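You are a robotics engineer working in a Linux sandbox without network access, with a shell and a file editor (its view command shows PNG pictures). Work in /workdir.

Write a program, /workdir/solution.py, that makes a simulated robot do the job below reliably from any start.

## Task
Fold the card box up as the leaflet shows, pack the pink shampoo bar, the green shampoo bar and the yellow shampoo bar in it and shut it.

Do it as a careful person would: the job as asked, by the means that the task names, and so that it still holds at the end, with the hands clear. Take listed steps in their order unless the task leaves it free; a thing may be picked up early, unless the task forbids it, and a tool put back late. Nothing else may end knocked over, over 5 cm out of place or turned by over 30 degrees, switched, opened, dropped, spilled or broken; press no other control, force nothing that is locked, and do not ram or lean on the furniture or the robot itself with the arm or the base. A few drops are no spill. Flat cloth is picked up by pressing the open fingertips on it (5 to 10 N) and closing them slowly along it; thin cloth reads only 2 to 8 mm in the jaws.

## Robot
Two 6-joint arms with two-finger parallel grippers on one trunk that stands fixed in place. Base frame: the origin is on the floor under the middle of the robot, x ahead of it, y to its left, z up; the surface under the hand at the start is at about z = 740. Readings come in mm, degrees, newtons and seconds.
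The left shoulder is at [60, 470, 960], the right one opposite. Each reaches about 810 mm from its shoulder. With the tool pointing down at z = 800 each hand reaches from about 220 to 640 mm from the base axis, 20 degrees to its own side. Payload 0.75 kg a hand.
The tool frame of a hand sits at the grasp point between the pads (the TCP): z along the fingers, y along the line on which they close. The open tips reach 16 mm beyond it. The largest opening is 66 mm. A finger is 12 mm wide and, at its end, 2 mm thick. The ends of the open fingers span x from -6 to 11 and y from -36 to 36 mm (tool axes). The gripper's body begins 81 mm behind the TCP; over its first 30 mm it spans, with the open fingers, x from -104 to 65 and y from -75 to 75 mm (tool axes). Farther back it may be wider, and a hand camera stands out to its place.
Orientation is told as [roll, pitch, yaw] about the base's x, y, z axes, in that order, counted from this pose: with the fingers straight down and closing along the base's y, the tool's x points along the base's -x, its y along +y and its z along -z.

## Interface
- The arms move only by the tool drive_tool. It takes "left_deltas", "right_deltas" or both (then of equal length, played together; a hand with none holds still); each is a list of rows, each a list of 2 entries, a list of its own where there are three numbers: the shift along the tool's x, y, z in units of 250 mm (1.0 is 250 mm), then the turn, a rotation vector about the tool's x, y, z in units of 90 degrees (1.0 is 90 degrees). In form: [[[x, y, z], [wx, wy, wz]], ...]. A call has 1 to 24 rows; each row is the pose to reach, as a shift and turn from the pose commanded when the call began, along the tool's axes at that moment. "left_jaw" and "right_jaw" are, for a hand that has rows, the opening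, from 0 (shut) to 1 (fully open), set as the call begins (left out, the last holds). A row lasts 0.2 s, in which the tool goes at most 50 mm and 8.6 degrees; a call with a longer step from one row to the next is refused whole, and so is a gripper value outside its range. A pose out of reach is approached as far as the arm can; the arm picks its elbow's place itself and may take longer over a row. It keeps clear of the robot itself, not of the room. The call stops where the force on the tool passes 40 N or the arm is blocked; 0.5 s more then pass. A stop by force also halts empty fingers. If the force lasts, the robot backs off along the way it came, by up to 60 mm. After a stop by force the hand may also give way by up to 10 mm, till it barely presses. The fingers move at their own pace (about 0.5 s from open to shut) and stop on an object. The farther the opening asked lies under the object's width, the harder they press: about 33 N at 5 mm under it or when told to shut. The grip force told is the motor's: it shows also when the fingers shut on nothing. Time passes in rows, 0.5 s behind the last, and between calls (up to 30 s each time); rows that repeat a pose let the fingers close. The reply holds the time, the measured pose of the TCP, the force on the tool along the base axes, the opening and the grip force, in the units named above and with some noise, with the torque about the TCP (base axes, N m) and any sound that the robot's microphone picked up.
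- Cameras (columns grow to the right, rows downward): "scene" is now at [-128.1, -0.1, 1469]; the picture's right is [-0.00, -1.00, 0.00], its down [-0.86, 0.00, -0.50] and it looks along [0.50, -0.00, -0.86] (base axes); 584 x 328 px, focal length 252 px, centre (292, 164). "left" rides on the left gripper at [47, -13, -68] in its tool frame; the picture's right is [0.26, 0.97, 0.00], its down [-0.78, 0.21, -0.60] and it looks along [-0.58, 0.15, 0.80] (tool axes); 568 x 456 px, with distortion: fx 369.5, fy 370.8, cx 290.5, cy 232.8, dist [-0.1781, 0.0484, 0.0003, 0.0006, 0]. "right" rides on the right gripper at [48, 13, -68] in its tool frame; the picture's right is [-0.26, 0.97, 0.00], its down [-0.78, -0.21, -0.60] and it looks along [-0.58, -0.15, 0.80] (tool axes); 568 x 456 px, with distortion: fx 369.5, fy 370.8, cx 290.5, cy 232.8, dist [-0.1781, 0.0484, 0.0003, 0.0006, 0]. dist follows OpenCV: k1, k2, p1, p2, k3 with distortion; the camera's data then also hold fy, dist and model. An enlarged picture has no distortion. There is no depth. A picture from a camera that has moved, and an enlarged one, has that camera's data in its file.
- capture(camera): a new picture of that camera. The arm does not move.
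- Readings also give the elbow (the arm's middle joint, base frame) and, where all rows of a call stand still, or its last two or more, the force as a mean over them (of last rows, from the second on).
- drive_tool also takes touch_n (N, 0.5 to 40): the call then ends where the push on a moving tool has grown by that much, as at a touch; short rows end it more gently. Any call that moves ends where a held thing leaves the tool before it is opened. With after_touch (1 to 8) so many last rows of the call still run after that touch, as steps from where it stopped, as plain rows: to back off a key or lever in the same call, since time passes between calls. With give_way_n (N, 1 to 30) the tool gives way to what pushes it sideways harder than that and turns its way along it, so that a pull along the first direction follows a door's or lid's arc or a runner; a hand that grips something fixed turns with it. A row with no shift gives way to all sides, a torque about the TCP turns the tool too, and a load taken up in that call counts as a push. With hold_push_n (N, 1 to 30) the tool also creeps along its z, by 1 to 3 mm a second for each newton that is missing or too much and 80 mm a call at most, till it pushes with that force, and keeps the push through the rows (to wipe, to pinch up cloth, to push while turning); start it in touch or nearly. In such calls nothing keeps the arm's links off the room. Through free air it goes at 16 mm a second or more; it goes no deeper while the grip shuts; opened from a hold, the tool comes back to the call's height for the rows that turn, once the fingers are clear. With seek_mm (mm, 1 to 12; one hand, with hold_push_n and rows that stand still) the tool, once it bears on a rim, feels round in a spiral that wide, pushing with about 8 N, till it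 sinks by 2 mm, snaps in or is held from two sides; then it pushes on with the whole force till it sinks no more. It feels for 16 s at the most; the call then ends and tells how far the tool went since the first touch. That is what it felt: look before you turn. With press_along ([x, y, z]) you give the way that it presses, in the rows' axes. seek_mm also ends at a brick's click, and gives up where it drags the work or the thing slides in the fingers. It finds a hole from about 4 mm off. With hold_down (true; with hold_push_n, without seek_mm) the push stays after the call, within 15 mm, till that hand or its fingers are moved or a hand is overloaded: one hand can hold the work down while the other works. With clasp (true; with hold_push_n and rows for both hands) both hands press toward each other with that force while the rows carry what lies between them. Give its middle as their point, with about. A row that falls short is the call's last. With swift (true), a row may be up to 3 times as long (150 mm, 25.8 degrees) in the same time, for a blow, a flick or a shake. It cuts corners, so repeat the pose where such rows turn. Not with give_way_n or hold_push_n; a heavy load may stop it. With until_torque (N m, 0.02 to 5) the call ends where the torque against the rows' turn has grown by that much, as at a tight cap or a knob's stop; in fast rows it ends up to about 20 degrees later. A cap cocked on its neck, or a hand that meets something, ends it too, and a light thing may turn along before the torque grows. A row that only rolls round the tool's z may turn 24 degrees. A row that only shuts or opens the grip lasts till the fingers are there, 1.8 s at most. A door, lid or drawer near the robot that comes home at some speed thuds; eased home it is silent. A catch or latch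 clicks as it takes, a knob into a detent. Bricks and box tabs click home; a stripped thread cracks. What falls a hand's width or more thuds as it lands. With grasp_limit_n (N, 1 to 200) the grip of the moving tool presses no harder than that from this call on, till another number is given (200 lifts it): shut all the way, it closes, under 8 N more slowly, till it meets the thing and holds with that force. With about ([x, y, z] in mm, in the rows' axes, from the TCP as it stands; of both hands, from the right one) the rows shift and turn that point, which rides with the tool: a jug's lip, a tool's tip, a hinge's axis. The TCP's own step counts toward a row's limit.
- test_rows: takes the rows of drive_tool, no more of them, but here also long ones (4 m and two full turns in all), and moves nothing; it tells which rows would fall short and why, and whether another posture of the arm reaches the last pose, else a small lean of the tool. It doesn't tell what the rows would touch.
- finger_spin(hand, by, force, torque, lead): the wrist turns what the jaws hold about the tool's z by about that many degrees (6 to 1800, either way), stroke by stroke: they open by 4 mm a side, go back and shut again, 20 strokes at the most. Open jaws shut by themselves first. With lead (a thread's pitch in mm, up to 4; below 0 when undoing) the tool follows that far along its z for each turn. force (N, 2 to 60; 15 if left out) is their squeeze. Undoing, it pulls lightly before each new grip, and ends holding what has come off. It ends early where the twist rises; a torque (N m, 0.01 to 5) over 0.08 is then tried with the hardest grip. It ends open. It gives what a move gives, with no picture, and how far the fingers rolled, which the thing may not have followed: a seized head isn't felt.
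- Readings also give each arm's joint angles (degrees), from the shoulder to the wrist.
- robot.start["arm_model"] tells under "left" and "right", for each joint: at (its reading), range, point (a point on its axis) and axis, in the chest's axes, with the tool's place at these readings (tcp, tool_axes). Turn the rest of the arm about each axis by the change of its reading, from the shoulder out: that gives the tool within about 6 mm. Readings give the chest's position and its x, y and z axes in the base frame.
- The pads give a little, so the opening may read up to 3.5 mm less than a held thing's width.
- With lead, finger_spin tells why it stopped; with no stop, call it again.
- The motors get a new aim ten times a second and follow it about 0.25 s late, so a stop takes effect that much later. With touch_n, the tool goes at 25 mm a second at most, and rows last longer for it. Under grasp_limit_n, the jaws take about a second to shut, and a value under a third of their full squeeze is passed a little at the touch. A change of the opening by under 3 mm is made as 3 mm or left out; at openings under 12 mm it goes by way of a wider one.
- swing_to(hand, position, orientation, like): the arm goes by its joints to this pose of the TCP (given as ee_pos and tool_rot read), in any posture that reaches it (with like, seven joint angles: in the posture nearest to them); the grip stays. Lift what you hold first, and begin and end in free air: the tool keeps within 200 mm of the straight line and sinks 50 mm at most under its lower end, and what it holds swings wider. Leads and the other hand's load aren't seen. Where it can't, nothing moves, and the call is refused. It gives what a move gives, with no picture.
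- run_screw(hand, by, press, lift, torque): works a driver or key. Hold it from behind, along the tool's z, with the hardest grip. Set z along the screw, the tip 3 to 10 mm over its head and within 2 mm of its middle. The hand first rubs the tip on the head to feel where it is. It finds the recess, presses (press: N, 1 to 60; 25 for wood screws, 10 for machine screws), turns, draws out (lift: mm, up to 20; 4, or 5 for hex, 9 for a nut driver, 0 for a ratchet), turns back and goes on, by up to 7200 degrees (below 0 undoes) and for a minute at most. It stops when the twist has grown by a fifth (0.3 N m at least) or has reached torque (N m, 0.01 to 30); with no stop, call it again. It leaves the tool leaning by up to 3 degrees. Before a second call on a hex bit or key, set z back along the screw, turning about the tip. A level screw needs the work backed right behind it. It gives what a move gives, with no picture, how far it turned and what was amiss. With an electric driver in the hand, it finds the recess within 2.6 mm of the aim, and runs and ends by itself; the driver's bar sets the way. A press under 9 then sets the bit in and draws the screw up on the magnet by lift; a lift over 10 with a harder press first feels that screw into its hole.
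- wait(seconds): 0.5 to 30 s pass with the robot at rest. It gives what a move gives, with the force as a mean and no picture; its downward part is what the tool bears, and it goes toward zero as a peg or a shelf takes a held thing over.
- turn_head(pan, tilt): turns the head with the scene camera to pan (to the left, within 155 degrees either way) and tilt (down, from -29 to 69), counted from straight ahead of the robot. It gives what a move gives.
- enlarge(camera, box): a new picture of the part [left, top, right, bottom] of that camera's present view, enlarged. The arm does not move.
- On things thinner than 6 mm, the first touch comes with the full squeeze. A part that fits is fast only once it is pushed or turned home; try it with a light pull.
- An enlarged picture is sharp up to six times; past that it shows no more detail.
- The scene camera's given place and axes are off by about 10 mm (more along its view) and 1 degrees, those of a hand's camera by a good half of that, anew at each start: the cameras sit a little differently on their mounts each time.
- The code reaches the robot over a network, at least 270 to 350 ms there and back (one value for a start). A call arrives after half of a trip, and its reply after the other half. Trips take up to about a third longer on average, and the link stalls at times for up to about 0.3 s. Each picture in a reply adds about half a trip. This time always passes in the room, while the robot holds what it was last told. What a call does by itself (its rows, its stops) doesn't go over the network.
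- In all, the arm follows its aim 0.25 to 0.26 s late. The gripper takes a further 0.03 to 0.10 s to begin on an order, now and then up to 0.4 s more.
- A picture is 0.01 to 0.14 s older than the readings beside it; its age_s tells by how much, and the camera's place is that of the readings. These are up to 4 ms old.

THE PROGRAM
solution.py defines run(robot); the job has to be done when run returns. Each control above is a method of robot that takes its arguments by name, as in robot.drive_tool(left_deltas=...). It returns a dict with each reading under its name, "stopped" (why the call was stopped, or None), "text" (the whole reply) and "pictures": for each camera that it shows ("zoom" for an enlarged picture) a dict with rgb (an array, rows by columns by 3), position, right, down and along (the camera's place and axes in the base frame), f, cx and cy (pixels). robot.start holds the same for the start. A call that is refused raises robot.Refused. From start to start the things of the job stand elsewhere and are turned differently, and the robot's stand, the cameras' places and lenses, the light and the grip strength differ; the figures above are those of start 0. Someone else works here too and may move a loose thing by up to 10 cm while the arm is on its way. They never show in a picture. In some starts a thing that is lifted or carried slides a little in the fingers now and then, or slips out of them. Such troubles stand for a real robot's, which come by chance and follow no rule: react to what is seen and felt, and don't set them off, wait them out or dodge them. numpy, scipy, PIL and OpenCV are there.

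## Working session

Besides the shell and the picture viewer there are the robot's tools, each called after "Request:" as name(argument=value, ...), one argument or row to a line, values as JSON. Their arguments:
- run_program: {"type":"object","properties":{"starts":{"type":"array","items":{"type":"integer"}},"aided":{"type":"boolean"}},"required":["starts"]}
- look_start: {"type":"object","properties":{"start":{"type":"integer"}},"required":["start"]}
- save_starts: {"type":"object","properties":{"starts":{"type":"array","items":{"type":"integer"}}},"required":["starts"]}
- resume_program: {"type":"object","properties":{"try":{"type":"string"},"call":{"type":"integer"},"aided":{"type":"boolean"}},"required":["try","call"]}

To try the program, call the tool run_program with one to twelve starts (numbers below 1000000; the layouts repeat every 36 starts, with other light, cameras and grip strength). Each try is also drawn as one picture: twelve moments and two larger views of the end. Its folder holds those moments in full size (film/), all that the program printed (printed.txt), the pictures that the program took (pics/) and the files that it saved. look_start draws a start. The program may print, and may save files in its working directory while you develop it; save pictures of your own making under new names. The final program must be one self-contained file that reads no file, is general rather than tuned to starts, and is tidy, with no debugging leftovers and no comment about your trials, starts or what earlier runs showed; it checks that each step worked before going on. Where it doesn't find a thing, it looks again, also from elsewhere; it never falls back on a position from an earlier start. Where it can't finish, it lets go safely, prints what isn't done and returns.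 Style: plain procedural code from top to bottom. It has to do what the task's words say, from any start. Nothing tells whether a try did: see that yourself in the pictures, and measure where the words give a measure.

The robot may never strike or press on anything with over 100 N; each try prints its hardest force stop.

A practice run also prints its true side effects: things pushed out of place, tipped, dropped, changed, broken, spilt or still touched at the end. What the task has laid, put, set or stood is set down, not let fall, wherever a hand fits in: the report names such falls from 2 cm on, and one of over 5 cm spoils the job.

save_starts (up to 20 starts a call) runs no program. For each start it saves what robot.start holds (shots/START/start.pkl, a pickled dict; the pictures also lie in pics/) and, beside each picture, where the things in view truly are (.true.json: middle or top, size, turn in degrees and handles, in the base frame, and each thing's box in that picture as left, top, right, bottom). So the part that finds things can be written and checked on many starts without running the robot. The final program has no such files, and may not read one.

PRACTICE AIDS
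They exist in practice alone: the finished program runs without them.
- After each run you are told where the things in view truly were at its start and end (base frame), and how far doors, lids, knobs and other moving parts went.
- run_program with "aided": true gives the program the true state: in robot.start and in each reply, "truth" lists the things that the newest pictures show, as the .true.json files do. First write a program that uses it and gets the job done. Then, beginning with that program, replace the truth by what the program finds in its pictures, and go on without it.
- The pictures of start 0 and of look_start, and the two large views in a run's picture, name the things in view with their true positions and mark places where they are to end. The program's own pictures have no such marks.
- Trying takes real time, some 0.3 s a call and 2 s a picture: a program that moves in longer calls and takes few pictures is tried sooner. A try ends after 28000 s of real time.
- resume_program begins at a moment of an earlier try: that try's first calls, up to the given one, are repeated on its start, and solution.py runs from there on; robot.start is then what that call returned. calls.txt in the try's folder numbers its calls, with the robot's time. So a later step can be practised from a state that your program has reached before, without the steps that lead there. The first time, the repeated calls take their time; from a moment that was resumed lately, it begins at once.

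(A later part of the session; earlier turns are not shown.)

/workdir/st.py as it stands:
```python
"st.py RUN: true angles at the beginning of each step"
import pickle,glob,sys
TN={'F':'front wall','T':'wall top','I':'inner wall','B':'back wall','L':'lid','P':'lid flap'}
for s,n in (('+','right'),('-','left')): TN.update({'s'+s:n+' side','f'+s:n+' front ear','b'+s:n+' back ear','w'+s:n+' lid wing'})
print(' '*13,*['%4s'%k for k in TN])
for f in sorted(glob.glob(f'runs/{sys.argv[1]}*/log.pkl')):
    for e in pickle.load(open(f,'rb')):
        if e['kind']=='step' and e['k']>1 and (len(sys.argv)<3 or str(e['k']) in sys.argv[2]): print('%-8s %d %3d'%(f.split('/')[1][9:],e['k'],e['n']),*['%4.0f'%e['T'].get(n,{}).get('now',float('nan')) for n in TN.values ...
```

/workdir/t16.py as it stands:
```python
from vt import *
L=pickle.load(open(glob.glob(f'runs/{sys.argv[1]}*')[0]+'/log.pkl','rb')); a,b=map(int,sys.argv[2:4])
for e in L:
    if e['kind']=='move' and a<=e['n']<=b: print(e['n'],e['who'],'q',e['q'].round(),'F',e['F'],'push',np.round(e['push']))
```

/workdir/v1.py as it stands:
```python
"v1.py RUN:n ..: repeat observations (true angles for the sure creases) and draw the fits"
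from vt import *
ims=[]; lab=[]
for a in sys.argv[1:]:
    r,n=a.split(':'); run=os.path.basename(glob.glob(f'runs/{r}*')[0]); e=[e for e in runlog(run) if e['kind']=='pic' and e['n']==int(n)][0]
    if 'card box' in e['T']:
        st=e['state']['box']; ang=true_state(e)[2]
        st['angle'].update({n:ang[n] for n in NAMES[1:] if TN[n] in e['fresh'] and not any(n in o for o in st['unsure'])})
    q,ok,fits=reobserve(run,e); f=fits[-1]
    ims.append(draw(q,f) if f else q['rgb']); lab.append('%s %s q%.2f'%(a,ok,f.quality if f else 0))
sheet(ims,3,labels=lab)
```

```bash
cd /workdir && export OMP_NUM_THREADS=1 OPENBLAS_NUM_THREADS=1 && cat p1.py; for r in 085 086; do python3 p1.py $r; done | cut -c1-200; awk '/STEP 10/{f=1} /STEP 11/{f=0} f' runs/086_start20/dbg.txt | cut -c1-120
```

```text
"p1.py RUN: true bar places in the true box frame after each placing"
from vt import *
for r in sorted(glob.glob(f'runs/{sys.argv[1]}*')):
    L=pickle.load(open(r+'/log.pkl','rb')); print(r); last=None; placed=False
    for e in L:
        if e['kind']!='move': continue
        if e['who'].startswith('place_bar'): placed=True
        elif placed and e['w']>56 and e['bars'] and e['box']:
            B=rot(UP*e['box']['yaw']); s='  %d'%e['n']
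            for t in e['bars']:
                d=(vec(*t['centre'])-e['box']['centre'])@B
                if abs(d[0])<100 and abs(d[1])<75: s+=' | u %.1f v %.1f z %.0f yaw %.0f t %s'%(d[0],d[1],t['centre'][2],(t['yaw']-e['box']['yaw']+45)%90-45,t.get('tilt'))
            print(s); placed=False
runs/085_start10
  666 | u 51.0 v 1.1 z 754 yaw 0 t 0
  688 | u 51.0 v 1.1 z 754 yaw 0 t 0 | u -1.0 v -1.0 z 754 yaw 1 t 0
  711 | u 51.0 v 1.1 z 754 yaw 0 t 0 | u -1.0 v -1.0 z 754 yaw 1 t 0 | u -60.0 v 0.0 z 754 yaw 0 t 0
runs/085_start11
  784 | u 54.0 v -1.0 z 754 yaw -1 t 0
  806 | u 2.0 v -2.0 z 754 yaw 0 t 0 | u 54.0 v -2.0 z 754 yaw -1 t 0
  829 | u -55.0 v -1.0 z 754 yaw -1 t 0 | u 2.0 v -1.0 z 754 yaw 0 t 0 | u 54.0 v -2.0 z 754 yaw -1 t 0
runs/085_start17
  669 | u 55.0 v -3.0 z 754 yaw 0 t 0
  691 | u -1.0 v -2.0 z 754 yaw 0 t 0 | u 55.0 v -3.0 z 754 yaw 0 t 0
runs/085_start2
  713 | u 67.0 v -0.3 z 754 yaw 0 t 0
  735 | u 7.0 v -1.2 z 754 yaw 0 t 0 | u 67.0 v -0.3 z 754 yaw 0 t 0
  758 | u -50.9 v 2.8 z 754 yaw 0 t 0 | u 7.0 v -1.2 z 754 yaw 0 t 0 | u 67.0 v -0.3 z 754 yaw 0 t 0
  775 | u -46.0 v 0.6 z 754 yaw 0 t 0 | u 7.0 v -1.2 z 754 yaw 0 t 0 | u 67.0 v -0.3 z 754 yaw 0 t 0
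runs/085_start28
  710 | u 52.0 v 0.2 z 754 yaw 0 t 0
  733 | u 52.0 v 0.2 z 754 yaw 0 t 0 | u -4.0 v 0.1 z 754 yaw 0 t 0
  767 | u 52.0 v 0.2 z 754 yaw 0 t 0 | u -4.0 v 0.1 z 754 yaw 0 t 0 | u -60.0 v 0.1 z 754 yaw 1 t 0
runs/085_start3
  694 | u 55.0 v -0.9 z 754 yaw 0 t 0
  716 | u 55.0 v -0.9 z 754 yaw 0 t 0 | u -2.0 v 1.1 z 754 yaw 0 t 0
  739 | u 55.0 v -0.9 z 754 yaw 0 t 0 | u -2.0 v 1.1 z 754 yaw 0 t 0 | u -58.1 v -1.0 z 754 yaw -1 t 0
runs/085_start31
  617 | u 56.0 v -2.0 z 754 yaw -1 t 0
  639 | u 56.0 v -2.0 z 754 yaw -1 t 0 | u -3.0 v -1.9 z 754 yaw 0 t 0
  672 | u 56.0 v -2.0 z 754 yaw -1 t 0 | u -3.0 v -1.9 z 754 yaw 0 t 0 | u -56.1 v -3.0 z 754 yaw -1 t 0
runs/085_start4
  661 | u 56.0 v -2.0 z 754 yaw 0 t 0
  683 | u 56.0 v -2.0 z 754 yaw 0 t 0 | u 2.0 v -1.0 z 754 yaw 0 t 0
  706 | u 56.0 v -2.0 z 754 yaw 0 t 0 | u 2.0 v -1.0 z 754 yaw 0 t 0 | u -56.0 v -1.0 z 754 yaw -1 t 0
runs/085_start5
  712 | u 53.0 v -1.9 z 754 yaw 0 t 0
  734 | u 53.0 v -2.9 z 754 yaw 0 t 0 | u -3.0 v -1.9 z 754 yaw 0 t 0
  757 | u 53.0 v -2.9 z 754 yaw 0 t 0 | u -3.0 v -1.9 z 754 yaw 0 t 0 | u -58.0 v -2.0 z 754 yaw 0 t 0
runs/085_start6
  639 | u 54.9 v -3.9 z 754 yaw 0 t 0
  661 | u 54.9 v -3.9 z 754 yaw 0 t 0 | u -5.0 v -0.8 z 754 yaw 0 t 0
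  684 | u 53.9 v -3.9 z 754 yaw 0 t 0 | u -5.0 v -0.8 z 754 yaw 0 t 0 | u -56.1 v -1.0 z 754 yaw -1 t 0
runs/085_start8
  649 | u 55.0 v -2.0 z 754 yaw -1 t 0
  671 | u 55.0 v -2.0 z 754 yaw -1 t 0 | u 2.0 v -1.0 z 754 yaw 0 t 0
  694 | u 55.0 v -2.0 z 754 yaw -1 t 0 | u 2.0 v -1.0 z 754 yaw 0 t 0 | u -52.0 v -0.9 z 754 yaw -1 t 0
runs/085_start9
  669 | u 56.0 v -1.0 z 754 yaw 1 t 0
  691 | u -1.0 v 0.0 z 754 yaw 0 t 0 | u 56.0 v -1.0 z 754 yaw 1 t 0
  714 | u -57.0 v -0.0 z 754 yaw 0 t 0 | u -1.0 v -1.0 z 754 yaw 0 t 0 | u 56.0 v -1.0 z 754 yaw 1 t 0
runs/086_start13
  643 | u 54.9 v -3.9 z 754 yaw 0 t 0
  665 | u 0.0 v 0.0 z 754 yaw 0 t 0 | u 54.9 v -3.9 z 754 yaw 0 t 0
  688 | u -55.0 v 1.9 z 754 yaw -1 t 0 | u 0.0 v 0.0 z 754 yaw 0 t 0 | u 54.9 v -3.9 z 754 yaw 0 t 0
runs/086_start14
  761 | u 56.0 v -2.0 z 754 yaw 1 t 0
  783 | u 1.0 v -1.0 z 754 yaw 0 t 0 | u 56.0 v -2.0 z 754 yaw 1 t 0
  803 | u 1.0 v -1.0 z 754 yaw 0 t 0 | u 56.0 v -2.0 z 754 yaw 1 t 0
  820 | u 1.0 v -1.0 z 754 yaw 0 t 0 | u 56.0 v -2.0 z 754 yaw 1 t 0
  839 | u -55.9 v -4.0 z 754 yaw 1 t 0 | u 1.0 v -1.0 z 754 yaw 0 t 0 | u 56.0 v -2.0 z 754 yaw 1 t 0
runs/086_start16
  687 | u 52.0 v -1.1 z 754 yaw -1 t 0
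  709 | u -3.0 v -0.1 z 754 yaw -1 t 0 | u 52.0 v -0.1 z 754 yaw -1 t 0
  732 | u -60.0 v -0.0 z 754 yaw -1 t 0 | u -3.0 v -0.1 z 754 yaw -1 t 0 | u 52.0 v -0.1 z 754 yaw -1 t 0
runs/086_start17
  698 | u 54.0 v -2.1 z 754 yaw 0 t 0
  720 | u -1.0 v -2.0 z 754 yaw 0 t 0 | u 54.1 v -3.1 z 754 yaw 0 t 0
  743 | u -56.0 v 0.0 z 754 yaw 0 t 0 | u -1.0 v -2.0 z 754 yaw 0 t 0 | u 54.1 v -3.1 z 754 yaw 0 t 0
runs/086_start18
  727
  746 | u 53.9 v -3.9 z 754 yaw 0 t 0
  768 | u -2.0 v -2.0 z 754 yaw 1 t 0 | u 53.9 v -3.9 z 754 yaw 0 t 0
  791 | u -58.0 v -2.0 z 754 yaw 0 t 0 | u -2.0 v -2.0 z 754 yaw 1 t 0 | u 53.9 v -3.9 z 754 yaw 0 t 0
runs/086_start20
  683 | u 53.0 v -4.0 z 754 yaw 1 t 0
  705 | u 52.0 v -4.0 z 754 yaw 1 t 0 | u -3.0 v -4.0 z 754 yaw 1 t 0
  728 | u 52.0 v -4.0 z 754 yaw 1 t 0 | u -3.0 v -4.0 z 754 yaw 1 t 0 | u -65.0 v -3.0 z 754 yaw 1 t 0
runs/086_start21
  634 | u 55.0 v -3.0 z 754 yaw 1 t 0
  656 | u 55.0 v -3.0 z 754 yaw 1 t 0 | u -3.0 v -2.0 z 754 yaw 1 t 0
  679 | u 55.0 v -3.0 z 754 yaw 1 t 0 | u -3.0 v -2.0 z 754 yaw 1 t 0 | u -59.0 v 2.0 z 754 yaw 1 t 0
runs/086_start24
  657 | u 52.0 v -2.0 z 754 yaw 0 t 0
  680 | u 52.0 v -2.0 z 754 yaw 0 t 0 | u 0.0 v -1.0 z 754 yaw 0 t 0
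  703 | u 52.0 v -2.0 z 754 yaw 0 t 0 | u 0.0 v -1.0 z 754 yaw 0 t 0 | u -55.0 v 1.0 z 754 yaw 1 t 0
runs/086_start25
runs/086_start26
  626 | u 52.0 v -1.1 z 754 yaw 0 t 0
  649 | u 52.0 v -1.1 z 754 yaw 0 t 0 | u -1.0 v -2.0 z 754 yaw 1 t 0
  672 | u 52.0 v -1.1 z 754 yaw 0 t 0 | u -1.0 v -2.0 z 754 yaw 1 t 0 | u -57.0 v -2.0 z 754 yaw 1 t 0
runs/086_start27
  697
  715
  732
  750
  768
  786
  804
  822
  861
  879
  897
  915
  933
  950
  975
  993
  1011
  1030
  1048
  1067
  1086
  1104
runs/086_start35
  679 | u 53.0 v -4.0 z 754 yaw 0 t 0
  701 | u 53.0 v -4.0 z 754 yaw 0 t 0 | u -1.0 v -1.0 z 754 yaw 0 t 0
  724 | u -56.0 v -2.0 z 754 yaw 0 t 0 | u 53.0 v -4.0 z 754 yaw 0 t 0 | u -1.0 v -1.0 z 754 yaw 0 t 0
664 1539s ==== STEP 10 pack the bars
665 1539s BAR head pink at 335,400,748 e0.7 off [-3. -4.  0.] 0 tilt 0
666 1539s BAR head green at 424,389,748 e0.6 off [-3. -5.  0.] -0 tilt 0
667 1539s BAR head yellow at 514,379,748 e1.5 off [-2. -4.  0.] 7 tilt 0
668 1539s BAR head pink at 335,400,748 e0.8 off [-3. -4.  0.] -0 tilt 0
669 1539s OBS head ok 2 2 0.3 at 336,-55,180 B 33/38 L 5/-1
671 1546s BAR left pink at 334,402,748 e0.3 off [-4. -2.  0.] -0 tilt 0
671 1546s > take_bar pink
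674 1549s BAR left pink at 335,401,748 e0.2 off [-4. -2.  0.] -0 tilt 0
675 1553s > place_bar pink 54 0
681 1562s BAR left pink at 284,-55,771 e0.2 off [-3. -3.  2.] 0 tilt 1
687 1575s BAR head pink at 280,-53,743 e0.3 off [-3. -2.  0.] -2 tilt 0
688 1575s OBS head ok 2 1 0.4 at 336,-55,180 B 33/38 L 5/-1
689 1575s BAR head pink at 279,-53,743 e0.1 off [-4. -3.  0.] -0 tilt 0
690 1575s BAR head green at 424,389,748 e0.6 off [-3. -5.  0.] 1 tilt 0
691 1575s OBS head ok 2 1 0.3 at 336,-55,180 B 33/38 L 5/-1
693 1580s BAR left green at 424,391,748 e0.2 off [-4. -2.  0.] 0 tilt 0
693 1580s > take_bar green
696 1584s BAR left green at 425,391,748 e0.1 off [-3. -3.  0.] 1 tilt 0
697 1587s > place_bar green 0 4
703 1596s BAR left green at 340,-56,773 e0.1 off [-4. -3.  1.] -0 tilt 1
710 1610s BAR head green at 335,-52,743 e0.3 off [-4. -2.  0.] -0 tilt 0
711 1610s OBS head ok 2 1 0.3 at 336,-55,180 B 33/38 L 5/-1
712 1610s BAR head green at 334,-53,743 e0.1 off [-4. -3.  0.] -0 tilt 0
713 1610s BAR head yellow at 514,379,748 e1.4 off [-2. -4.  0.] 3 tilt 0
714 1610s OBS head ok 2 2 0.3 at 336,-55,180 B 33/38 L 5/-1
716 1616s BAR left yellow at 515,382,748 e0.4 off [-2. -2.  0.] -1 tilt 0
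716 1616s > take_bar yellow
719 1620s BAR left yellow at 515,382,748 e0.1 off [-1. -2.  0.] -0 tilt 0
720 1623s > place_bar yellow -55 20
726 1632s BAR left yellow at 387,-57,770 e0.8 off [-6. -3.  7.] 1 tilt 2
733 1646s BAR head yellow at 396,-54,743 e1.8 off [-4. -3.  0.] -2 tilt 0
734 1646s OBS head ok 2 2 0.4 at 336,-55,180 B 33/38 L 5/-1
735 1646s BAR head yellow at 394,-55,743 e0.2 off [-6. -3.  0.] -0 tilt 0
736 1646s BAR head pink at 280,-53,743 e0.2 off [-3. -2.  0.] -2 tilt 0
737 1646s BAR head green at 335,-52,743 e0.3 off [-3. -2.  0.] -0 tilt 0
738 1646s BAR head yellow at 396,-55,743 e1.9 off [-4. -3.  0.] -2 tilt 0
```

```bash
cd /workdir && export OMP_NUM_THREADS=1 OPENBLAS_NUM_THREADS=1 && awk '/STEP 10/{f=1} /STEP 11/{f=0} f' runs/086_start14/dbg.txt | cut -c1-120 | sed -n 18,50p; python3 mv.py 086_start14 792 822 bar | grep -E "take|place|pack" | cut -c1-150; echo;  awk '/STEP 10/{f=1} /STEP 11/{f=0} f' runs/086_start18/dbg.txt | cut -c1-120 | sed -n 5,18p; python3 mv.py 086_start18 715 730 bar | grep -E "take|place|pack" | cut -c1-150
```

```text
771 1755s > take_bar green
774 1759s BAR left green at 500,164,748 e0.2 off [-1.  3.  0.] 0 tilt 0
775 1762s > place_bar green 0 4
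781 1771s BAR left green at 330,-61,774 e0.2 off [2. 3. 0.] 1 tilt 1
788 1786s BAR head green at 328,-58,743 e0.1 off [1. 3. 0.] 1 tilt 0
789 1786s OBS head ok -1 -4 0.6 at 329,-63,179 B 30/38 L 14/-1 P 42/53
790 1786s BAR head green at 327,-59,743 e0.1 off [-0.  3.  0.] 0 tilt 0
791 1786s BAR head pink at 586,199,748 e0.7 off [1. 6. 0.] 0 tilt 0
792 1786s OBS head ok -1 -4 0.6 at 329,-63,179 B 30/38 L 14/-1 P 42/53
794 1793s BAR left pink at 585,200,748 e0.3 off [-0.  6.  0.] 0 tilt 0
794 1793s > take_bar pink
797 1797s BAR left pink at 585,200,748 e0.1 off [-1.  7.  0.] 1 tilt 0
798 1801s > place_bar pink -55 20
800 1805s    STOP stopped in row 6 (left hand): the held thing left the tool; the commanded pose is now the measured one
807 1817s BAR head pink at 517,133,748 e0.8 off [0. 4. 0.] -1 tilt 0
808 1817s OBS head ok -1 -4 0.6 at 329,-63,179 B 30/38 L 14/-1 P 42/53
810 1823s BAR left pink at 515,133,748 e0.3 off [-1.  3.  0.] 1 tilt 0
810 1823s > take_bar pink
813 1827s BAR left pink at 515,133,748 e0.2 off [-1.  3.  0.] 1 tilt 0
814 1830s > place_bar pink -55 20
815 1832s    STOP stopped in row 2 (left hand): the held thing left the tool; the commanded pose is now the measured one
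816 1834s    STOP stopped in row 1 (left hand): the held thing left the tool; the commanded pose is now the measured one
824 1848s BAR head pink at 509,143,748 e0.8 off [1. 4. 0.] 1 tilt 0
825 1848s OBS head ok -1 -4 0.6 at 329,-63,179 B 30/38 L 14/-1 P 42/53
827 1854s BAR left pink at 507,142,748 e0.3 off [-1.  3.  0.] 1 tilt 0
827 1854s > take_bar pink
830 1858s BAR left pink at 507,142,748 e0.1 off [-1.  3.  0.] 1 tilt 0
831 1862s > place_bar pink -55 20
837 1870s BAR left pink at 385,-59,768 e0.1 off [1. 4. 1.] 1 tilt 1
844 1885s BAR head pink at 388,-56,743 e0.1 off [3. 3. 0.] 2 tilt 0
845 1885s OBS head ok -1 -4 0.6 at 329,-63,179 B 30/38 L 14/-1 P 42/53
846 1885s BAR head pink at 386,-57,743 e0.1 off [1. 3. 0.] 1 tilt 0
847 1885s BAR head pink at 388,-56,743 e0.2 off [3. 3. 0.] 1 tilt 0
795 l take_bar:1661    tip -233 -248  83.4 err  -0   2  1.6 w 66.0 f  0 bar-tip [-21.  -7. -64.] tilt 0
796 l take_bar:1662    tip -255 -258  17.7 err  -1   3  1.7 w 66.0 f  0 bar-tip [1. 3. 1.] tilt 0
798 l take_bar:1666    tip -257 -258  18.6 err  -3   3  2.6 w 49.4 f 13 bar-tip [1. 7. 0.] tilt 0
799 l place_bar:1676   tip -241 -255  41.7 err   3   2 -4.3 w 49.4 f 12 bar-tip [1. 6. 0.] tilt 2
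801 l place_bar:1680   tip  -65 -114  55.7 err  -3   5  9.5 w  0.0 f  5 bar-tip [ 67. 117. -42.] tilt 0
802 l place_bar:1681   tip  -63 -115  72.8 err  -2   5  9.6 w  0.0 f  6 bar-tip [ 65. 117. -59.] tilt 0
803 l pack_bar:1719    tip  -63 -114  74.3 err  -2   5 11.2 w 60.5 f  0 bar-tip [ 65. 117. -60.] tilt 0
804 l pack_bar:1720    tip  -65 -113 175.6 err  -1   2 11.3 w 60.5 f  0 bar-tip [  67.  115. -162.] tilt 0
811 l take_bar:1661    tip -175 -214  83.2 err  -1   1  1.4 w 66.0 f  0 bar-tip [-10.  24. -64.] tilt 0
812 l take_bar:1662    tip -187 -193  17.0 err  -2   0  1.0 w 66.0 f  0 bar-tip [1. 3. 2.] tilt 0
814 l take_bar:1666    tip -187 -191  17.2 err  -2   2  1.1 w 49.3 f 16 bar-tip [-1.  1.  2.] tilt 0
817 l place_bar:1676   tip -186 -203  54.8 err  -5   1  8.7 w  0.0 f 27 bar-tip [  9.   3. -36.] tilt 0
818 l place_bar:1680   tip  -66 -115  57.1 err  -4   4 11.0 w  0.0 f 26 bar-tip [ 68. 118. -43.] tilt 0
819 l place_bar:1681   tip  -65 -116  72.7 err  -4   4  9.5 w  0.0 f 26 bar-tip [ 67. 119. -59.] tilt 0
820 l pack_bar:1719    tip  -66 -115  74.3 err  -4   4 11.2 w 60.3 f  0 bar-tip [ 68. 118. -60.] tilt 0
821 l pack_bar:1720    tip  -66 -112 174.9 err  -0   3 10.6 w 60.3 f  0 bar-tip [  68.  115. -161.] tilt 0

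715 1655s BAR head yellow at 424,277,748 e1.2 off [ 4. -1.  0.] 2 tilt 0
716 1655s OBS head ok 0 0 -0.1 at 327,-63,181 B 30/38 L 9/-1
718 1664s BAR left yellow at 422,277,748 e0.4 off [ 1. -2.  0.] 0 tilt 0
718 1664s > take_bar yellow
721 1667s BAR left yellow at 422,277,748 e0.2 off [ 1. -2.  0.] 0 tilt 0
722 1671s > place_bar yellow 54 0
724 1674s    STOP stopped in row 1 (left hand): the held thing left the tool; the commanded pose is now the measured one
731 1687s BAR head yellow at 426,276,748 e1.1 off [ 5. -1.  0.] 1 tilt 0
732 1687s OBS head ok -1 0 -0.1 at 327,-63,181 B 30/38 L 9/-1
734 1692s BAR left yellow at 423,276,748 e0.4 off [ 2. -1.  0.] 0 tilt 0
734 1692s > take_bar yellow
737 1696s BAR left yellow at 424,276,748 e0.2 off [ 2. -2.  0.] -0 tilt 0
738 1699s > place_bar yellow 54 0
744 1708s BAR left yellow at 275,-63,773 e0.2 off [ 1. -1.  0.] 1 tilt 0
719 l take_bar:1661    tip -102 -340  87.7 err  -1  -1  1.7 w 65.5 f  0 bar-tip [  2.  -1. -69.] tilt 0
720 l take_bar:1662    tip -102 -340  16.5 err  -1  -1  0.5 w 65.5 f  0 bar-tip [ 2. -1.  3.] tilt 0
722 l take_bar:1666    tip -100 -341  14.2 err   1  -1 -1.8 w 49.4 f 15 bar-tip [-0. -1.  5.] tilt 0
723 l place_bar:1676   tip -103 -338  46.8 err  -2   1  0.8 w 50.2 f  1 bar-tip [-1. -1.  0.] tilt 4
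725 l place_bar:1680   tip   49 -118  49.8 err  -5   2  3.8 w  0.0 f 14 bar-tip [-149. -222.  -31.] tilt 0
726 l place_bar:1681   tip   48 -117  68.5 err  -5   2  5.5 w  0.0 f 14 bar-tip [-149. -222.  -50.] tilt 0
727 l pack_bar:1719    tip   48 -117  69.6 err  -6   3  6.6 w 60.5 f  0 bar-tip [-149. -223.  -51.] tilt 0
728 l pack_bar:1720    tip   46 -116 165.6 err  -2   2  6.0 w 60.5 f  0 bar-tip [-147. -224. -147.] tilt 0
```

```bash
cd /workdir && export OMP_NUM_THREADS=1 OPENBLAS_NUM_THREADS=1 && grep -H -E "TROUBLE|STOP|REFUSED" runs/086_*/dbg.txt | grep -v "left the tool" | grep -v start27 | cut -c6-210; for r in runs/086_*; do echo $r $(grep "==== STEP" $r/dbg.txt | awk '{printf "%s:%s ",$5,$1}'); done
```

```text
086_start14/dbg.txt:877 1947s TROUBLE the lid does not stay shut ['shut_lid:1802']
086_start14/dbg.txt:907 2008s TROUBLE the lid does not stay shut ['shut_lid:1802']
086_start14/dbg.txt:921 2040s TROUBLE the top of the front wall was missed ['shut_lid:1781', 'g:1928', 'pin_front:1438']
086_start14/dbg.txt:956 2110s TROUBLE the lid does not stay shut ['shut_lid:1802']
086_start16/dbg.txt:754 1706s    STOP stopped in row 1 (right hand): the force on the tool passed its limit at 43 N (the readings are from after the
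086_start16/dbg.txt:754 1706s TROUBLE the right hand was stopped: stopped in row 1 (right hand): the force on the tool passed its limit at 43 N (the readings are from after the stop); the commanded pose is
086_start17/dbg.txt:281  650s    STOP stopped in row 1 (right hand): the force on the tool passed its limit at 55 N (the readings are from after the
086_start17/dbg.txt:281  650s TROUBLE the right hand was stopped: stopped in row 1 (right hand): the force on the tool passed its limit at 55 N (the readings are from after the stop); the commanded pose is
086_start18/dbg.txt:813 1826s    STOP stopped in row 1 (right hand): the force on the tool passed its limit at 47 N (the readings are from after the
086_start18/dbg.txt:813 1826s TROUBLE the right hand was stopped: stopped in row 1 (right hand): the force on the tool passed its limit at 47 N (the readings are from after the stop); the commanded pose is
086_start20/dbg.txt:517 1219s    STOP stopped in row 1 (right hand): the force on the tool passed its limit at 40 N (the readings are from after the
086_start20/dbg.txt:517 1219s TROUBLE the right hand was stopped: stopped in row 1 (right hand): the force on the tool passed its limit at 40 N (the readings are from after the stop); the commanded pose is
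086_start20/dbg.txt:766 1708s TROUBLE the lid does not stay shut ['shut_lid:1802']
086_start20/dbg.txt:796 1768s TROUBLE the lid does not stay shut ['shut_lid:1802']
086_start25/dbg.txt:612 1394s TROUBLE the box is not seen as it should be ['raise_back_wall:1494', 'look:901']
086_start25/dbg.txt:616 1398s TROUBLE the box is not seen as it should be ['raise_back_wall:1471', 'bring:1063', 'look:901']
086_start25/dbg.txt:620 1402s TROUBLE the box is not seen as it should be ['raise_back_wall:1471', 'bring:1063', 'look:901']
086_start25/dbg.txt:625 1407s TROUBLE the box is not seen as it should be ['raise_back_wall:1471', 'bring:1063', 'look:901']
086_start26/dbg.txt:694 1564s    STOP stopped in row 1 (right hand): the force on the tool passed its limit at 44 N (the readings are from after the
086_start26/dbg.txt:694 1564s TROUBLE the right hand was stopped: stopped in row 1 (right hand): the force on the tool passed its limit at 44 N (the readings are from after the stop); the commanded pose is
runs/086_start13 0:0 1:60 2:121 3:215 4:267 5:344 6:389 7:470 8:533 9:591 10:624 11:697
runs/086_start14 0:0 1:60 2:175 3:285 4:337 5:414 6:456 7:565 8:624 9:709 10:742 11:849 11:879 11:909 11:928
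runs/086_start16 0:0 1:60 2:142 3:263 4:315 5:375 6:417 7:492 8:569 9:624 10:657 11:742 11:764
runs/086_start17 0:0 1:61 2:142 3:257 3:292 4:319 5:379 6:421 7:513 8:585 9:646 10:679 11:753
runs/086_start18 0:0 1:62 2:159 3:252 4:305 5:382 6:424 7:486 8:576 9:678 10:711 11:801 11:823
runs/086_start20 0:0 1:63 2:160 3:257 4:310 5:389 6:431 7:497 7:524 8:573 9:631 10:664 11:738 11:768 11:798
runs/086_start21 0:0 1:63 2:145 3:216 4:269 5:346 6:388 7:450 8:513 9:577 10:615 11:688
runs/086_start24 0:0 1:61 2:137 3:215 4:268 5:348 6:390 7:456 8:528 9:605 10:638 11:713
runs/086_start25 0:0 1:63 2:144 3:222 4:275 5:335 6:377 7:457 8:515 9:578 9:614 9:618 9:623
runs/086_start26 0:0 1:62 2:143 3:215 4:259 5:336 6:378 7:455 8:529 9:574 10:607 11:682 11:704
runs/086_start27 0:0 1:60 2:146 3:240 4:293 5:372 6:416 7:494 8:551 9:645 10:678 10:829 10:847 10:957
runs/086_start35 0:0 1:62 2:163 3:240 4:292 5:354 6:396 7:486 8:545 9:627 10:660 11:734
```

```bash
cd /workdir && export OMP_NUM_THREADS=1 OPENBLAS_NUM_THREADS=1 && grep -E "^(27|28)[0-9] " runs/086_start17/dbg.txt | cut -c1-330; python3 mv.py 086_start17 272 284 s+ s- f+ f- b+ b- box | cut -c1-170; python3 t16.py 086_start17 276 284 | cut -c1-200;  grep -E "^(50|51)[0-9] " runs/086_start20/dbg.txt | cut -c1-330; python3 mv.py 086_start20 506 519 w+ w- L box | cut -c1-170;  python3 t16.py 086_start20 510 519 | cut -c1-200
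```

```text
270  621s > turn_ear ('front ear', -1) 156
278  644s > turn_ear ('back ear', 1) 161
281  650s    STOP stopped in row 1 (right hand): the force on the tool passed its limit at 55 N (the readings are from after the
281  650s TROUBLE the right hand was stopped: stopped in row 1 (right hand): the force on the tool passed its limit at 55 N (the readings are from after the stop); the commanded pose is now the measured one ['fold_ears:1266', 'g:1928', 'turn_ear:1238', 'grip:275', 'go:271', 'drive:1897', 'drive:267']
281  650s > let_go
272 r turn_ear:1237    tip -103 -105  40.4 err  -1   1  2.0 w 29.8 f  0 s+ 86 f+ -7 b+ -37 s- 86 f- -8 b- 90 box 6 5 -1 t0
273 r turn_ear:1238    tip -103 -105  39.5 err  -1   0  1.1 w  1.9 f 30 s+ 86 f+ -7 b+ -37 s- 87 f- -8 b- 90 box 6 5 -1 t0
275 r turn_ear:1242    tip  -82  -31  40.1 err  -1   2  1.4 w  1.9 f 30 s+ 86 f+ -7 b+ nan s- 89 f- 156 b- 90 box 5 5 -1 t0
276 r turn_ear:1242    tip  -58  -68  40.7 err   1   1  1.5 w  1.9 f 30 s+ 86 f+ -7 b+ -37 s- 89 f- 88 b- 90 box 5 5 -1 t0
277 r turn_ear:1245    tip  -59  -68  40.1 err   0   1  0.9 w 19.8 f  0 s+ 86 f+ -7 b+ -37 s- 86 f- 88 b- 90 box 5 5 -1 t0
278 r turn_ear:1246    tip  -59  -70  91.0 err  -1  -1  0.9 w 19.8 f  0 s+ 86 f+ -7 b+ -37 s- 86 f- 88 b- 90 box 5 5 -1 t0
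279 r turn_ear:1236    tip  101  106  81.2 err  -1   0  1.8 w 29.8 f  0 s+ 86 f+ -7 b+ -37 s- 86 f- 88 b- nan box 5 5 -1 t0
280 r turn_ear:1237    tip  104  109  41.9 err   2   3  3.5 w 30.7 f  2 s+ 80 f+ -7 b+ -32 s- nan f- 88 b- 90 box 5 5 -1 t0
282 r let_go:1824      tip  107  108  44.0 err  -2  -1  0.6 w 40.6 f  0 s+ 96 f+ -7 b+ -1 s- 86 f- 88 b- nan box 1 4 0 t2
283 r let_go:1825      tip  105  106  80.1 err  -4  -3  1.7 w 40.6 f  0 s+ 87 f+ -7 b+ -16 s- 86 f- 88 b- nan box 1 4 0 t0
284 r let_go:1826      tip  108  106 131.0 err  -2  -2  2.5 w 65.6 f  0 s+ 87 f+ -7 b+ -16 s- 86 f- 88 b- nan box 1 4 0 t0
276 turn_ear:1242 q [42. 37. 87.  1. 57. 42.] F [-5.4, -5.3, 2.7] push [0. 0. 0.]
277 turn_ear:1245 q [42. 37. 87.  1. 57. 42.] F [-6.9, -6.7, 2.3] push [0. 0. 0.]
278 turn_ear:1246 q [42. 32. 85.  1. 63. 42.] F [-0.2, -0.7, -3.9] push [0. 0. 0.]
279 turn_ear:1236 q [ 37.  -4. 143.  -1.  40. 135.] F [4.8, 4.1, -2.1] push [0. 0. 0.]
280 turn_ear:1237 q [ 37.   5. 145.  -1.  29. 135.] F [-4.7, -3.8, 28.9] push [0. 0. 0.]
282 let_go:1824 q [ 37.   3. 146.  -1.  31. 135.] F [-3.4, -1.8, 1.3] push [0. 0. 0.]
283 let_go:1825 q [ 37.  -4. 144.  -1.  40. 135.] F [-0.4, -1.8, -4.6] push [0. 0. 0.]
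284 let_go:1826 q [ 37. -13. 140.  -1.  53. 135.] F [-1.0, 0.5, -5.3] push [0. 0. 0.]
507 1195s OBS head ok 4 3 0.4 at 414,-85,179
517 1219s    STOP stopped in row 1 (right hand): the force on the tool passed its limit at 40 N (the readings are from after the
517 1219s TROUBLE the right hand was stopped: stopped in row 1 (right hand): the force on the tool passed its limit at 40 N (the readings are from after the stop); the commanded pose is now the measured one ['<lambda>:1841', 'fold_wing:1413', 'fold_up:1176', 'stroke:1148', 'go:271', 'drive:1897', 'drive:267']
517 1219s > let_go
506 r look:899         tip  101  379 276.7 err   1  -1  2.7 w 65.8 f  0 L 0 w+ 0 w- 97 box -4 -5 -1 t0
508 r stroke:1113      tip  106  195  69.9 err   1  -1 -1.3 w 65.8 f  0 L 0 w+ 0 w- 97 box -4 -3 -0 t0
509 r feel_level:1093  tip  107  195  10.1 err   2  -1 -0.0 w 65.8 f  0 L 0 w+ 0 w- 97 box -4 -3 -0 t0
510 r feel_level:1094  tip  107  197   4.2 err   2   1  0.1 w 65.3 f  0 L 0 w+ 0 w- 97 box -4 -3 -0 t0
511 r feel_level:1096  tip  108  197   2.8 err   3   1 -0.2 w 65.8 f  0 L 0 w+ 0 w- 97 box -4 -3 -0 t0
512 r feel_level:1100  tip  108  197   1.6 err   2   1 -0.2 w 65.3 f  0 L 0 w+ 0 w- 97 box -4 -3 -0 t0
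513 r stroke:1125      tip  103  197   1.9 err   2   1 -0.1 w 55.4 f  9 L 0 w+ 1 w- 97 box -4 -3 -0 t0
514 r stroke:1137      tip   93  197  13.3 err  -4   1 -1.4 w 41.4 f  0 L 0 w+ 15 w- 97 box -4 -3 -0 t0
516 r stroke:1148      tip   94  197  14.6 err  -1   1  0.7 w 43.7 f  0 L 0 w+ 15 w- 97 box -4 -3 -0 t0
518 r let_go:1824      tip   96  195  20.2 err  -1  -1  2.8 w 64.6 f  0 L 0 w+ 15 w- 97 box -9 -6 1 t0
519 r let_go:1825      tip   74  193  52.4 err  -5  -2  4.8 w 65.1 f  0 L 0 w+ 15 w- 97 box -9 -6 1 t0
510 feel_level:1094 q [ 37.  21. 129.   2.  32. -55.] F [-5.4, -3.0, 19.6] push [ -0.  -0. -19.]
511 feel_level:1096 q [ 40.  19. 133.  -7.  24. -43.] F [4.2, 2.9, 15.7] push [ -0.   0. -19.]
512 feel_level:1100 q [ 38.  20. 132.  -3.  27. -49.] F [-10.1, -6.8, 31.7] push [ -0.   0. -19.]
513 stroke:1125 q [ 38.  20. 131.  -2.  27. -49.] F [-7.3, -4.0, 27.9] push [  1.  -0. -19.]
514 stroke:1137 q [ 28.  33. 108.  15.  65. -71.] F [-6.7, -2.9, 22.1] push [  3.  -0. -19.]
516 stroke:1148 q [ 27.  34. 108.  15.  65. -71.] F [-1.1, -2.3, 14.0] push [-0.  0. -9.]
518 let_go:1824 q [ 28.  33. 107.  15.  67. -71.] F [-2.9, -1.2, 0.1] push [0. 0. 0.]
519 let_go:1825 q [ 26.  31. 103.  13.  73. -70.] F [-1.3, -0.2, -4.7] push [0. 0. 0.]
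```

```bash
cd /workdir && export OMP_NUM_THREADS=1 OPENBLAS_NUM_THREADS=1 && python3 st.py 086 3 | cut -c1-170; python3 st.py 085 3 | cut -c1-170; awk '/STEP 1 /{f=1} /STEP 4/{f=0} f' runs/086_start17/dbg.txt | cut -c1-140
```

```text
                 F    T    I    B    L    P   s+   f+   b+   w+   s-   f-   b-   w-
13       3 215    1   -0   -0    0   -0    0   90  -19  -20    0   88  -13  -14    0
14       3 285    0   -0   -0    0   -0   -0   89  -14  -14    0   87  -11  -12    0
16       3 263    0   -0   -0    0   -0    0   89  -14  -14    0   87  -11  -11    0
17       3 257    0   -0   -0    0    0   -0   86   -7  -37    0   86   -8   -8    0
17       3 292   -1    0    0    0   -0    0   87   -7  -16    0   86   88   90    0
18       3 252    0   -0   -0    0   -0    0   88  -12  -13    0   87  -11  -11    0
20       3 257    1   -0   -0    0   -0    0   89  -16  -16    0   87  -11  -11    0
21       3 216    0   -0   -0    0   -0    0   88  -14  -14    0   87  -11  -11    0
24       3 215    0   -0   -0    0   -0   -0   90  -20  -21    0   87   -9   -9    0
25       3 222    1   -0   -0    0   -0    0   90  -19  -19    0   87  -11  -11    0
26       3 215    0   -0   -0   -0   -0   -0   88  -15  -15    0   85   -7   -7    0
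27       3 240    0   -0   -0    0   -0    0   88  -12  -13    0   84   -3   -4    0
35       3 240    1   -0   -0    0   -0    0   88  -12  -12    0   87  -11  -11    0
                 F    T    I    B    L    P   s+   f+   b+   w+   s-   f-   b-   w-
10       3 229    0   -0   -0    0   -0    0   88  -11  -11    0   85   -5   -5    0
11       3 407    0   -0   -0    0   -0    0   90  -20  -20    0   86   -7   -8    0
17       3 269    1   -0    0    0   -0    0   86   -9  -34    0   85   -5   -6    0
2        3 222    0   -0   -0    0   -0   -0   89  -16  -17    0   88  -11  -11    0
28       3 236    0   -0   -0   -0   -0    0   87   -9   -9    0   86  -10  -10    0
3        3 248    1   -0   -0    0   -0    0   91  -21  -22    0   86  -10  -10    0
31       3 192    0   -0   -0    0   -0    0   88  -14  -14    0   86   -8   -8    0
4        3 229    0   -0   -0    0   -0    0   87  -10  -11    0   86  -10  -11    0
5        3 203    0   -0   -0    0   -0    0   87  -14  -15    0   86   -7   -8    0
6        3 199    0   -0   -0    0   -0    0   88  -13  -14    0   86  -11  -12    0
8        3 237    0   -0   -0    0   -0    0   91  -22  -22    0   87  -10  -10    0
9        3 217    0   -0    0    0   -0   -0   91  -23  -23    0   87  -12  -13    0
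 61  113s ==== STEP 1 raise one side
 62  113s OBS head ok 4 2 0.8 at 323,-81,10
 62  113s > drag right [322.9 -58.5 743. ] [  13.4 -121.9    0. ]
 70  148s OBS head ok 5 3 0.9 at 336,-195,6
 85  183s OBS head ok 5 4 0.8 at 334,-195,6 s+ 10/10
 97  216s OBS head ok 6 3 0.5 at 329,-196,6 s+ 41/35?
100  224s OBS right ok 7 4 0.6 at 329,-196,6 s+ 36/35
121  274s OBS head ok 5 3 0.3 at 324,-196,6 s+ 84/84 f+ -0/-1 b+ -1/nan
142  317s OBS head ok 6 4 1.0 at 320,-197,5 s+ 87/87 f+ -7/-7 b+ -8/nan
142  317s ==== STEP 2 raise the other side
143  317s OBS head ok 6 4 1.0 at 320,-197,5
143  317s > carry 180 [ 370. -220.  740.]
143  317s > carry 93.0 [ 347.7 -206.4  740. ]
152  341s OBS head ok 4 -6 1.2 at 343,-210,92
152  341s > carry 180 [ 370. -220.  740.]
161  364s OBS head ok -7 -5 0.7 at 364,-225,179 b+ -8/-37
176  398s OBS head ok -6 -5 1.0 at 361,-225,179 b+ -8/-37 s- 7/8
189  432s OBS head ok -7 -5 0.2 at 357,-226,180 b+ -8/-37 s- 53/30?
192  439s OBS right ok -5 -4 0.4 at 357,-226,180 b+ -8/-37 s- 25/30?
194  442s OBS right ok -6 -4 0.3 at 357,-226,180 b+ -8/-37 s- 23/30
209  480s OBS head ok -7 -5 0.2 at 357,-226,180 b+ -8/-37 s- 53/56?
212  487s OBS right ok -5 -4 0.3 at 357,-226,180 b+ -8/-37 s- 56/56
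233  535s OBS head ok -7 -5 0.5 at 352,-227,180 b+ -8/-37 s- 86/86 f- -8/nan b- -8/-8
242  557s    STOP stopped in row 2 (right hand): the held thing left the tool; the commanded pose is now the measured one
257  584s OBS head ok -6 -4 0.6 at 346,-226,180 b+ -8/-37 s- 87/86 f- -8/nan b- -8/-8
257  584s ==== STEP 3 fold the ears in
258  584s OBS head ok -7 -4 0.6 at 346,-226,180 b+ -8/-37
261  596s > turn_ear ('back ear', -1) 161
270  621s > turn_ear ('front ear', -1) 156
278  644s > turn_ear ('back ear', 1) 161
281  650s    STOP stopped in row 1 (right hand): the force on the tool passed its limit at 55 N (the readings are from after the
281  650s TROUBLE the right hand was stopped: stopped in row 1 (right hand): the force on the tool passed its limit at 55 N (the readings ar
281  650s > let_go
292  671s ==== STEP 3 fold the ears in
293  671s OBS head ok -6 -5 0.8 at 352,-226,181 b+ -15/-16 f- 89/88 b- 89/90
296  682s > turn_ear ('back ear', 1) 161
304  706s > turn_ear ('front ear', 1) 156
316  736s OBS head ok -7 -4 0.9 at 352,-226,181 f+ 89/88 b+ 89/91
```

```bash
cd /workdir && export OMP_NUM_THREADS=1 OPENBLAS_NUM_THREADS=1 && python3 mv.py 086_start17 143 161 s+ f+ b+ L P box | cut -c1-170; python3 t16.py 086_start17 152 160 | cut -c1-150; grep -E "carry|OBS" runs/086_start26/dbg.txt | sed -n 7,14p; python3 v1.py 086_start17:152 086_start17:161 086_start26:153 2>&1 | tail -3
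```

```text
144 r carry:1050       tip  101   32  86.0 err   0   2 -0.4 w 35.8 f  0 L -0 P nan s+ 87 f+ -7 b+ -7 box -6 -4 -1 t0
145 r carry:1051       tip   98   29  24.2 err   0  -1 -1.3 w 35.8 f  0 L -0 P nan s+ 87 f+ -7 b+ -7 box -6 -4 -1 t0
146 r carry:1052       tip   98   29  23.2 err   0  -1 -2.3 w  1.9 f 30 L -0 P nan s+ 87 f+ -7 b+ -7 box -5 -4 -1 t0
147 r carry:1055       tip   -3   83  23.8 err   1  -1 -1.7 w  1.9 f 30 L -0 P nan s+ 87 f+ -7 b+ -7 box 16 -19 86 t0
148 r carry:1057       tip   97   29  23.8 err  -1  -1 -1.7 w 29.8 f  0 L -0 P nan s+ 87 f+ -7 b+ -7 box -3 5 -1 t0
149 r carry:1058       tip   98   28  93.6 err   1  -1 -0.2 w 29.8 f  0 L -0 P nan s+ 87 f+ -7 b+ -7 box -3 5 -1 t0
150 r look:899         tip  112   18 204.3 err   1  -1  0.5 w 29.8 f  0 L -0 P nan s+ 87 f+ -7 b+ -7 box -3 5 -1 t0
151 r look:899         tip -260   52 275.5 err   2   1  1.5 w 65.9 f  0 L -0 P 0 s+ 87 f+ nan b+ nan box -3 5 -1 t0
153 r carry:1050       tip  101  -22  87.5 err   1  -2  1.1 w 35.8 f  0 L -0 P nan s+ 87 f+ -7 b+ -7 box -4 6 -1 t0
154 r carry:1051       tip   99  -20  26.2 err   1  -0  0.7 w 35.8 f  0 L -0 P nan s+ 87 f+ -7 b+ -7 box -4 6 -1 t0
155 r carry:1052       tip   99  -20  25.7 err   1  -0  0.2 w  1.9 f 30 L -0 P nan s+ 86 f+ -7 b+ -7 box -2 5 -0 t0
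156 r carry:1055       tip   10   77  25.6 err   0   1  0.1 w  1.9 f 30 L -0 P nan s+ 87 f+ -7 b+ -37 box -20 -14 86 t0
157 r carry:1057       tip   99  -20  25.4 err   1   0 -0.1 w 29.8 f  0 L 0 P nan s+ 87 f+ -7 b+ -37 box 6 5 -1 t0
158 r carry:1058       tip   98  -20  96.4 err  -0  -1  1.0 w 29.8 f  0 L 0 P nan s+ 87 f+ -7 b+ -37 box 6 5 -1 t0
159 r look:899         tip   86  -37 183.3 err  -1  -1  1.3 w 29.8 f  0 L 0 P nan s+ 87 f+ -7 b+ -37 box 6 5 -1 t0
160 r look:899         tip   61  248 276.2 err   1  -2  2.2 w 65.9 f  0 L 0 P 0 s+ 87 f+ -7 b+ -37 box 6 5 -1 t0
153 carry:1050 q [51. 34. 83. -2. 65. 49.] F [-6.7, -8.1, 0.9] push [0. 0. 0.]
154 carry:1051 q [51. 39. 86. -2. 57. 49.] F [0.7, 1.5, 2.2] push [0. 0. 0.]
155 carry:1052 q [51. 39. 86. -2. 57. 49.] F [1.5, 2.2, 5.7] push [0. 0. 0.]
156 carry:1055 q [ 53.  20. 123.  -4.  35. -34.] F [2.1, 3.5, 0.7] push [0. 0. 0.]
157 carry:1057 q [ 53.  20. 123.  -4.  35. -34.] F [0.0, 1.8, 0.3] push [0. 0. 0.]
158 carry:1058 q [ 53.  10. 121.  -3.  48. -35.] F [-1.5, 0.0, -4.9] push [0. 0. 0.]
159 look:899 q [ 53.  -4. 121.  -3.  48. -35.] F [1.0, 1.5, -2.8] push [0. 0. 0.]
160 look:899 q [  0. -20. 116.  -0.  84.   0.] F [1.1, 0.1, -4.4] push [0. 0. 0.]
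143  308s OBS head ok -0 6 0.6 at 330,-201,339 s+ 89/89 f+ -15/-15 b+ -16/-15
144  308s OBS head ok -1 6 0.6 at 330,-201,339
144  308s > carry 180 [ 370. -220.  740.]
144  308s > carry 439.8 [ 350.7 -207.8  740. ]
155  341s OBS head ok 7 -0 0.8 at 351,-212,79
155  341s > carry 180 [ 370. -220.  740.]
165  366s OBS head ok -2 -7 1.0 at 368,-223,179
179  399s OBS head ok -3 -7 0.9 at 362,-225,179 s- 17/18
    r,n=a.split(':'); run=os.path.basename(glob.glob(f'runs/{r}*')[0]); e=[e for e in runlog(run) if e['kind']=='pic' and e['n']==int(n)][0]
                                                                          ~~~~~~~~~~~~~~~~~~~~~~~~~~~~~~~~~~~~~~~~~~~~~~~~~~~~~~~~~~~~~~~^^^
IndexError: list index out of range
```

```bash
cd /workdir && export OMP_NUM_THREADS=1 OPENBLAS_NUM_THREADS=1 && ls runs/086_start17/film; python3 v1.py 086_start17:152 086_start17:161 086_start26:155 2>&1 | tail -3; python3 -c "
from PIL import Image
import glob
a=Image.open('m.png'); fs=sorted(glob.glob('runs/086_start17/film/*'))[2:5]
ims=[Image.open(f).convert('RGB') for f in fs]
ims=[i.resize((584,int(i.height*584/i.width))) for i in ims]
m=Image.new('RGB',(max(a.width,584*3),a.height+ims[0].height)); m.paste(a,(0,0))
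for k,i in enumerate(ims): m.paste(i,(584*k,a.height))
m.save('m.png')"
```

```text
00_0s.png
01_49s.png
02_96s.png
03_172s.png
04_280s.png
05_442s.png
06_612s.png
07_793s.png
08_982s.png
09_1211s.png
10_1492s.png
11_1752s.png
```

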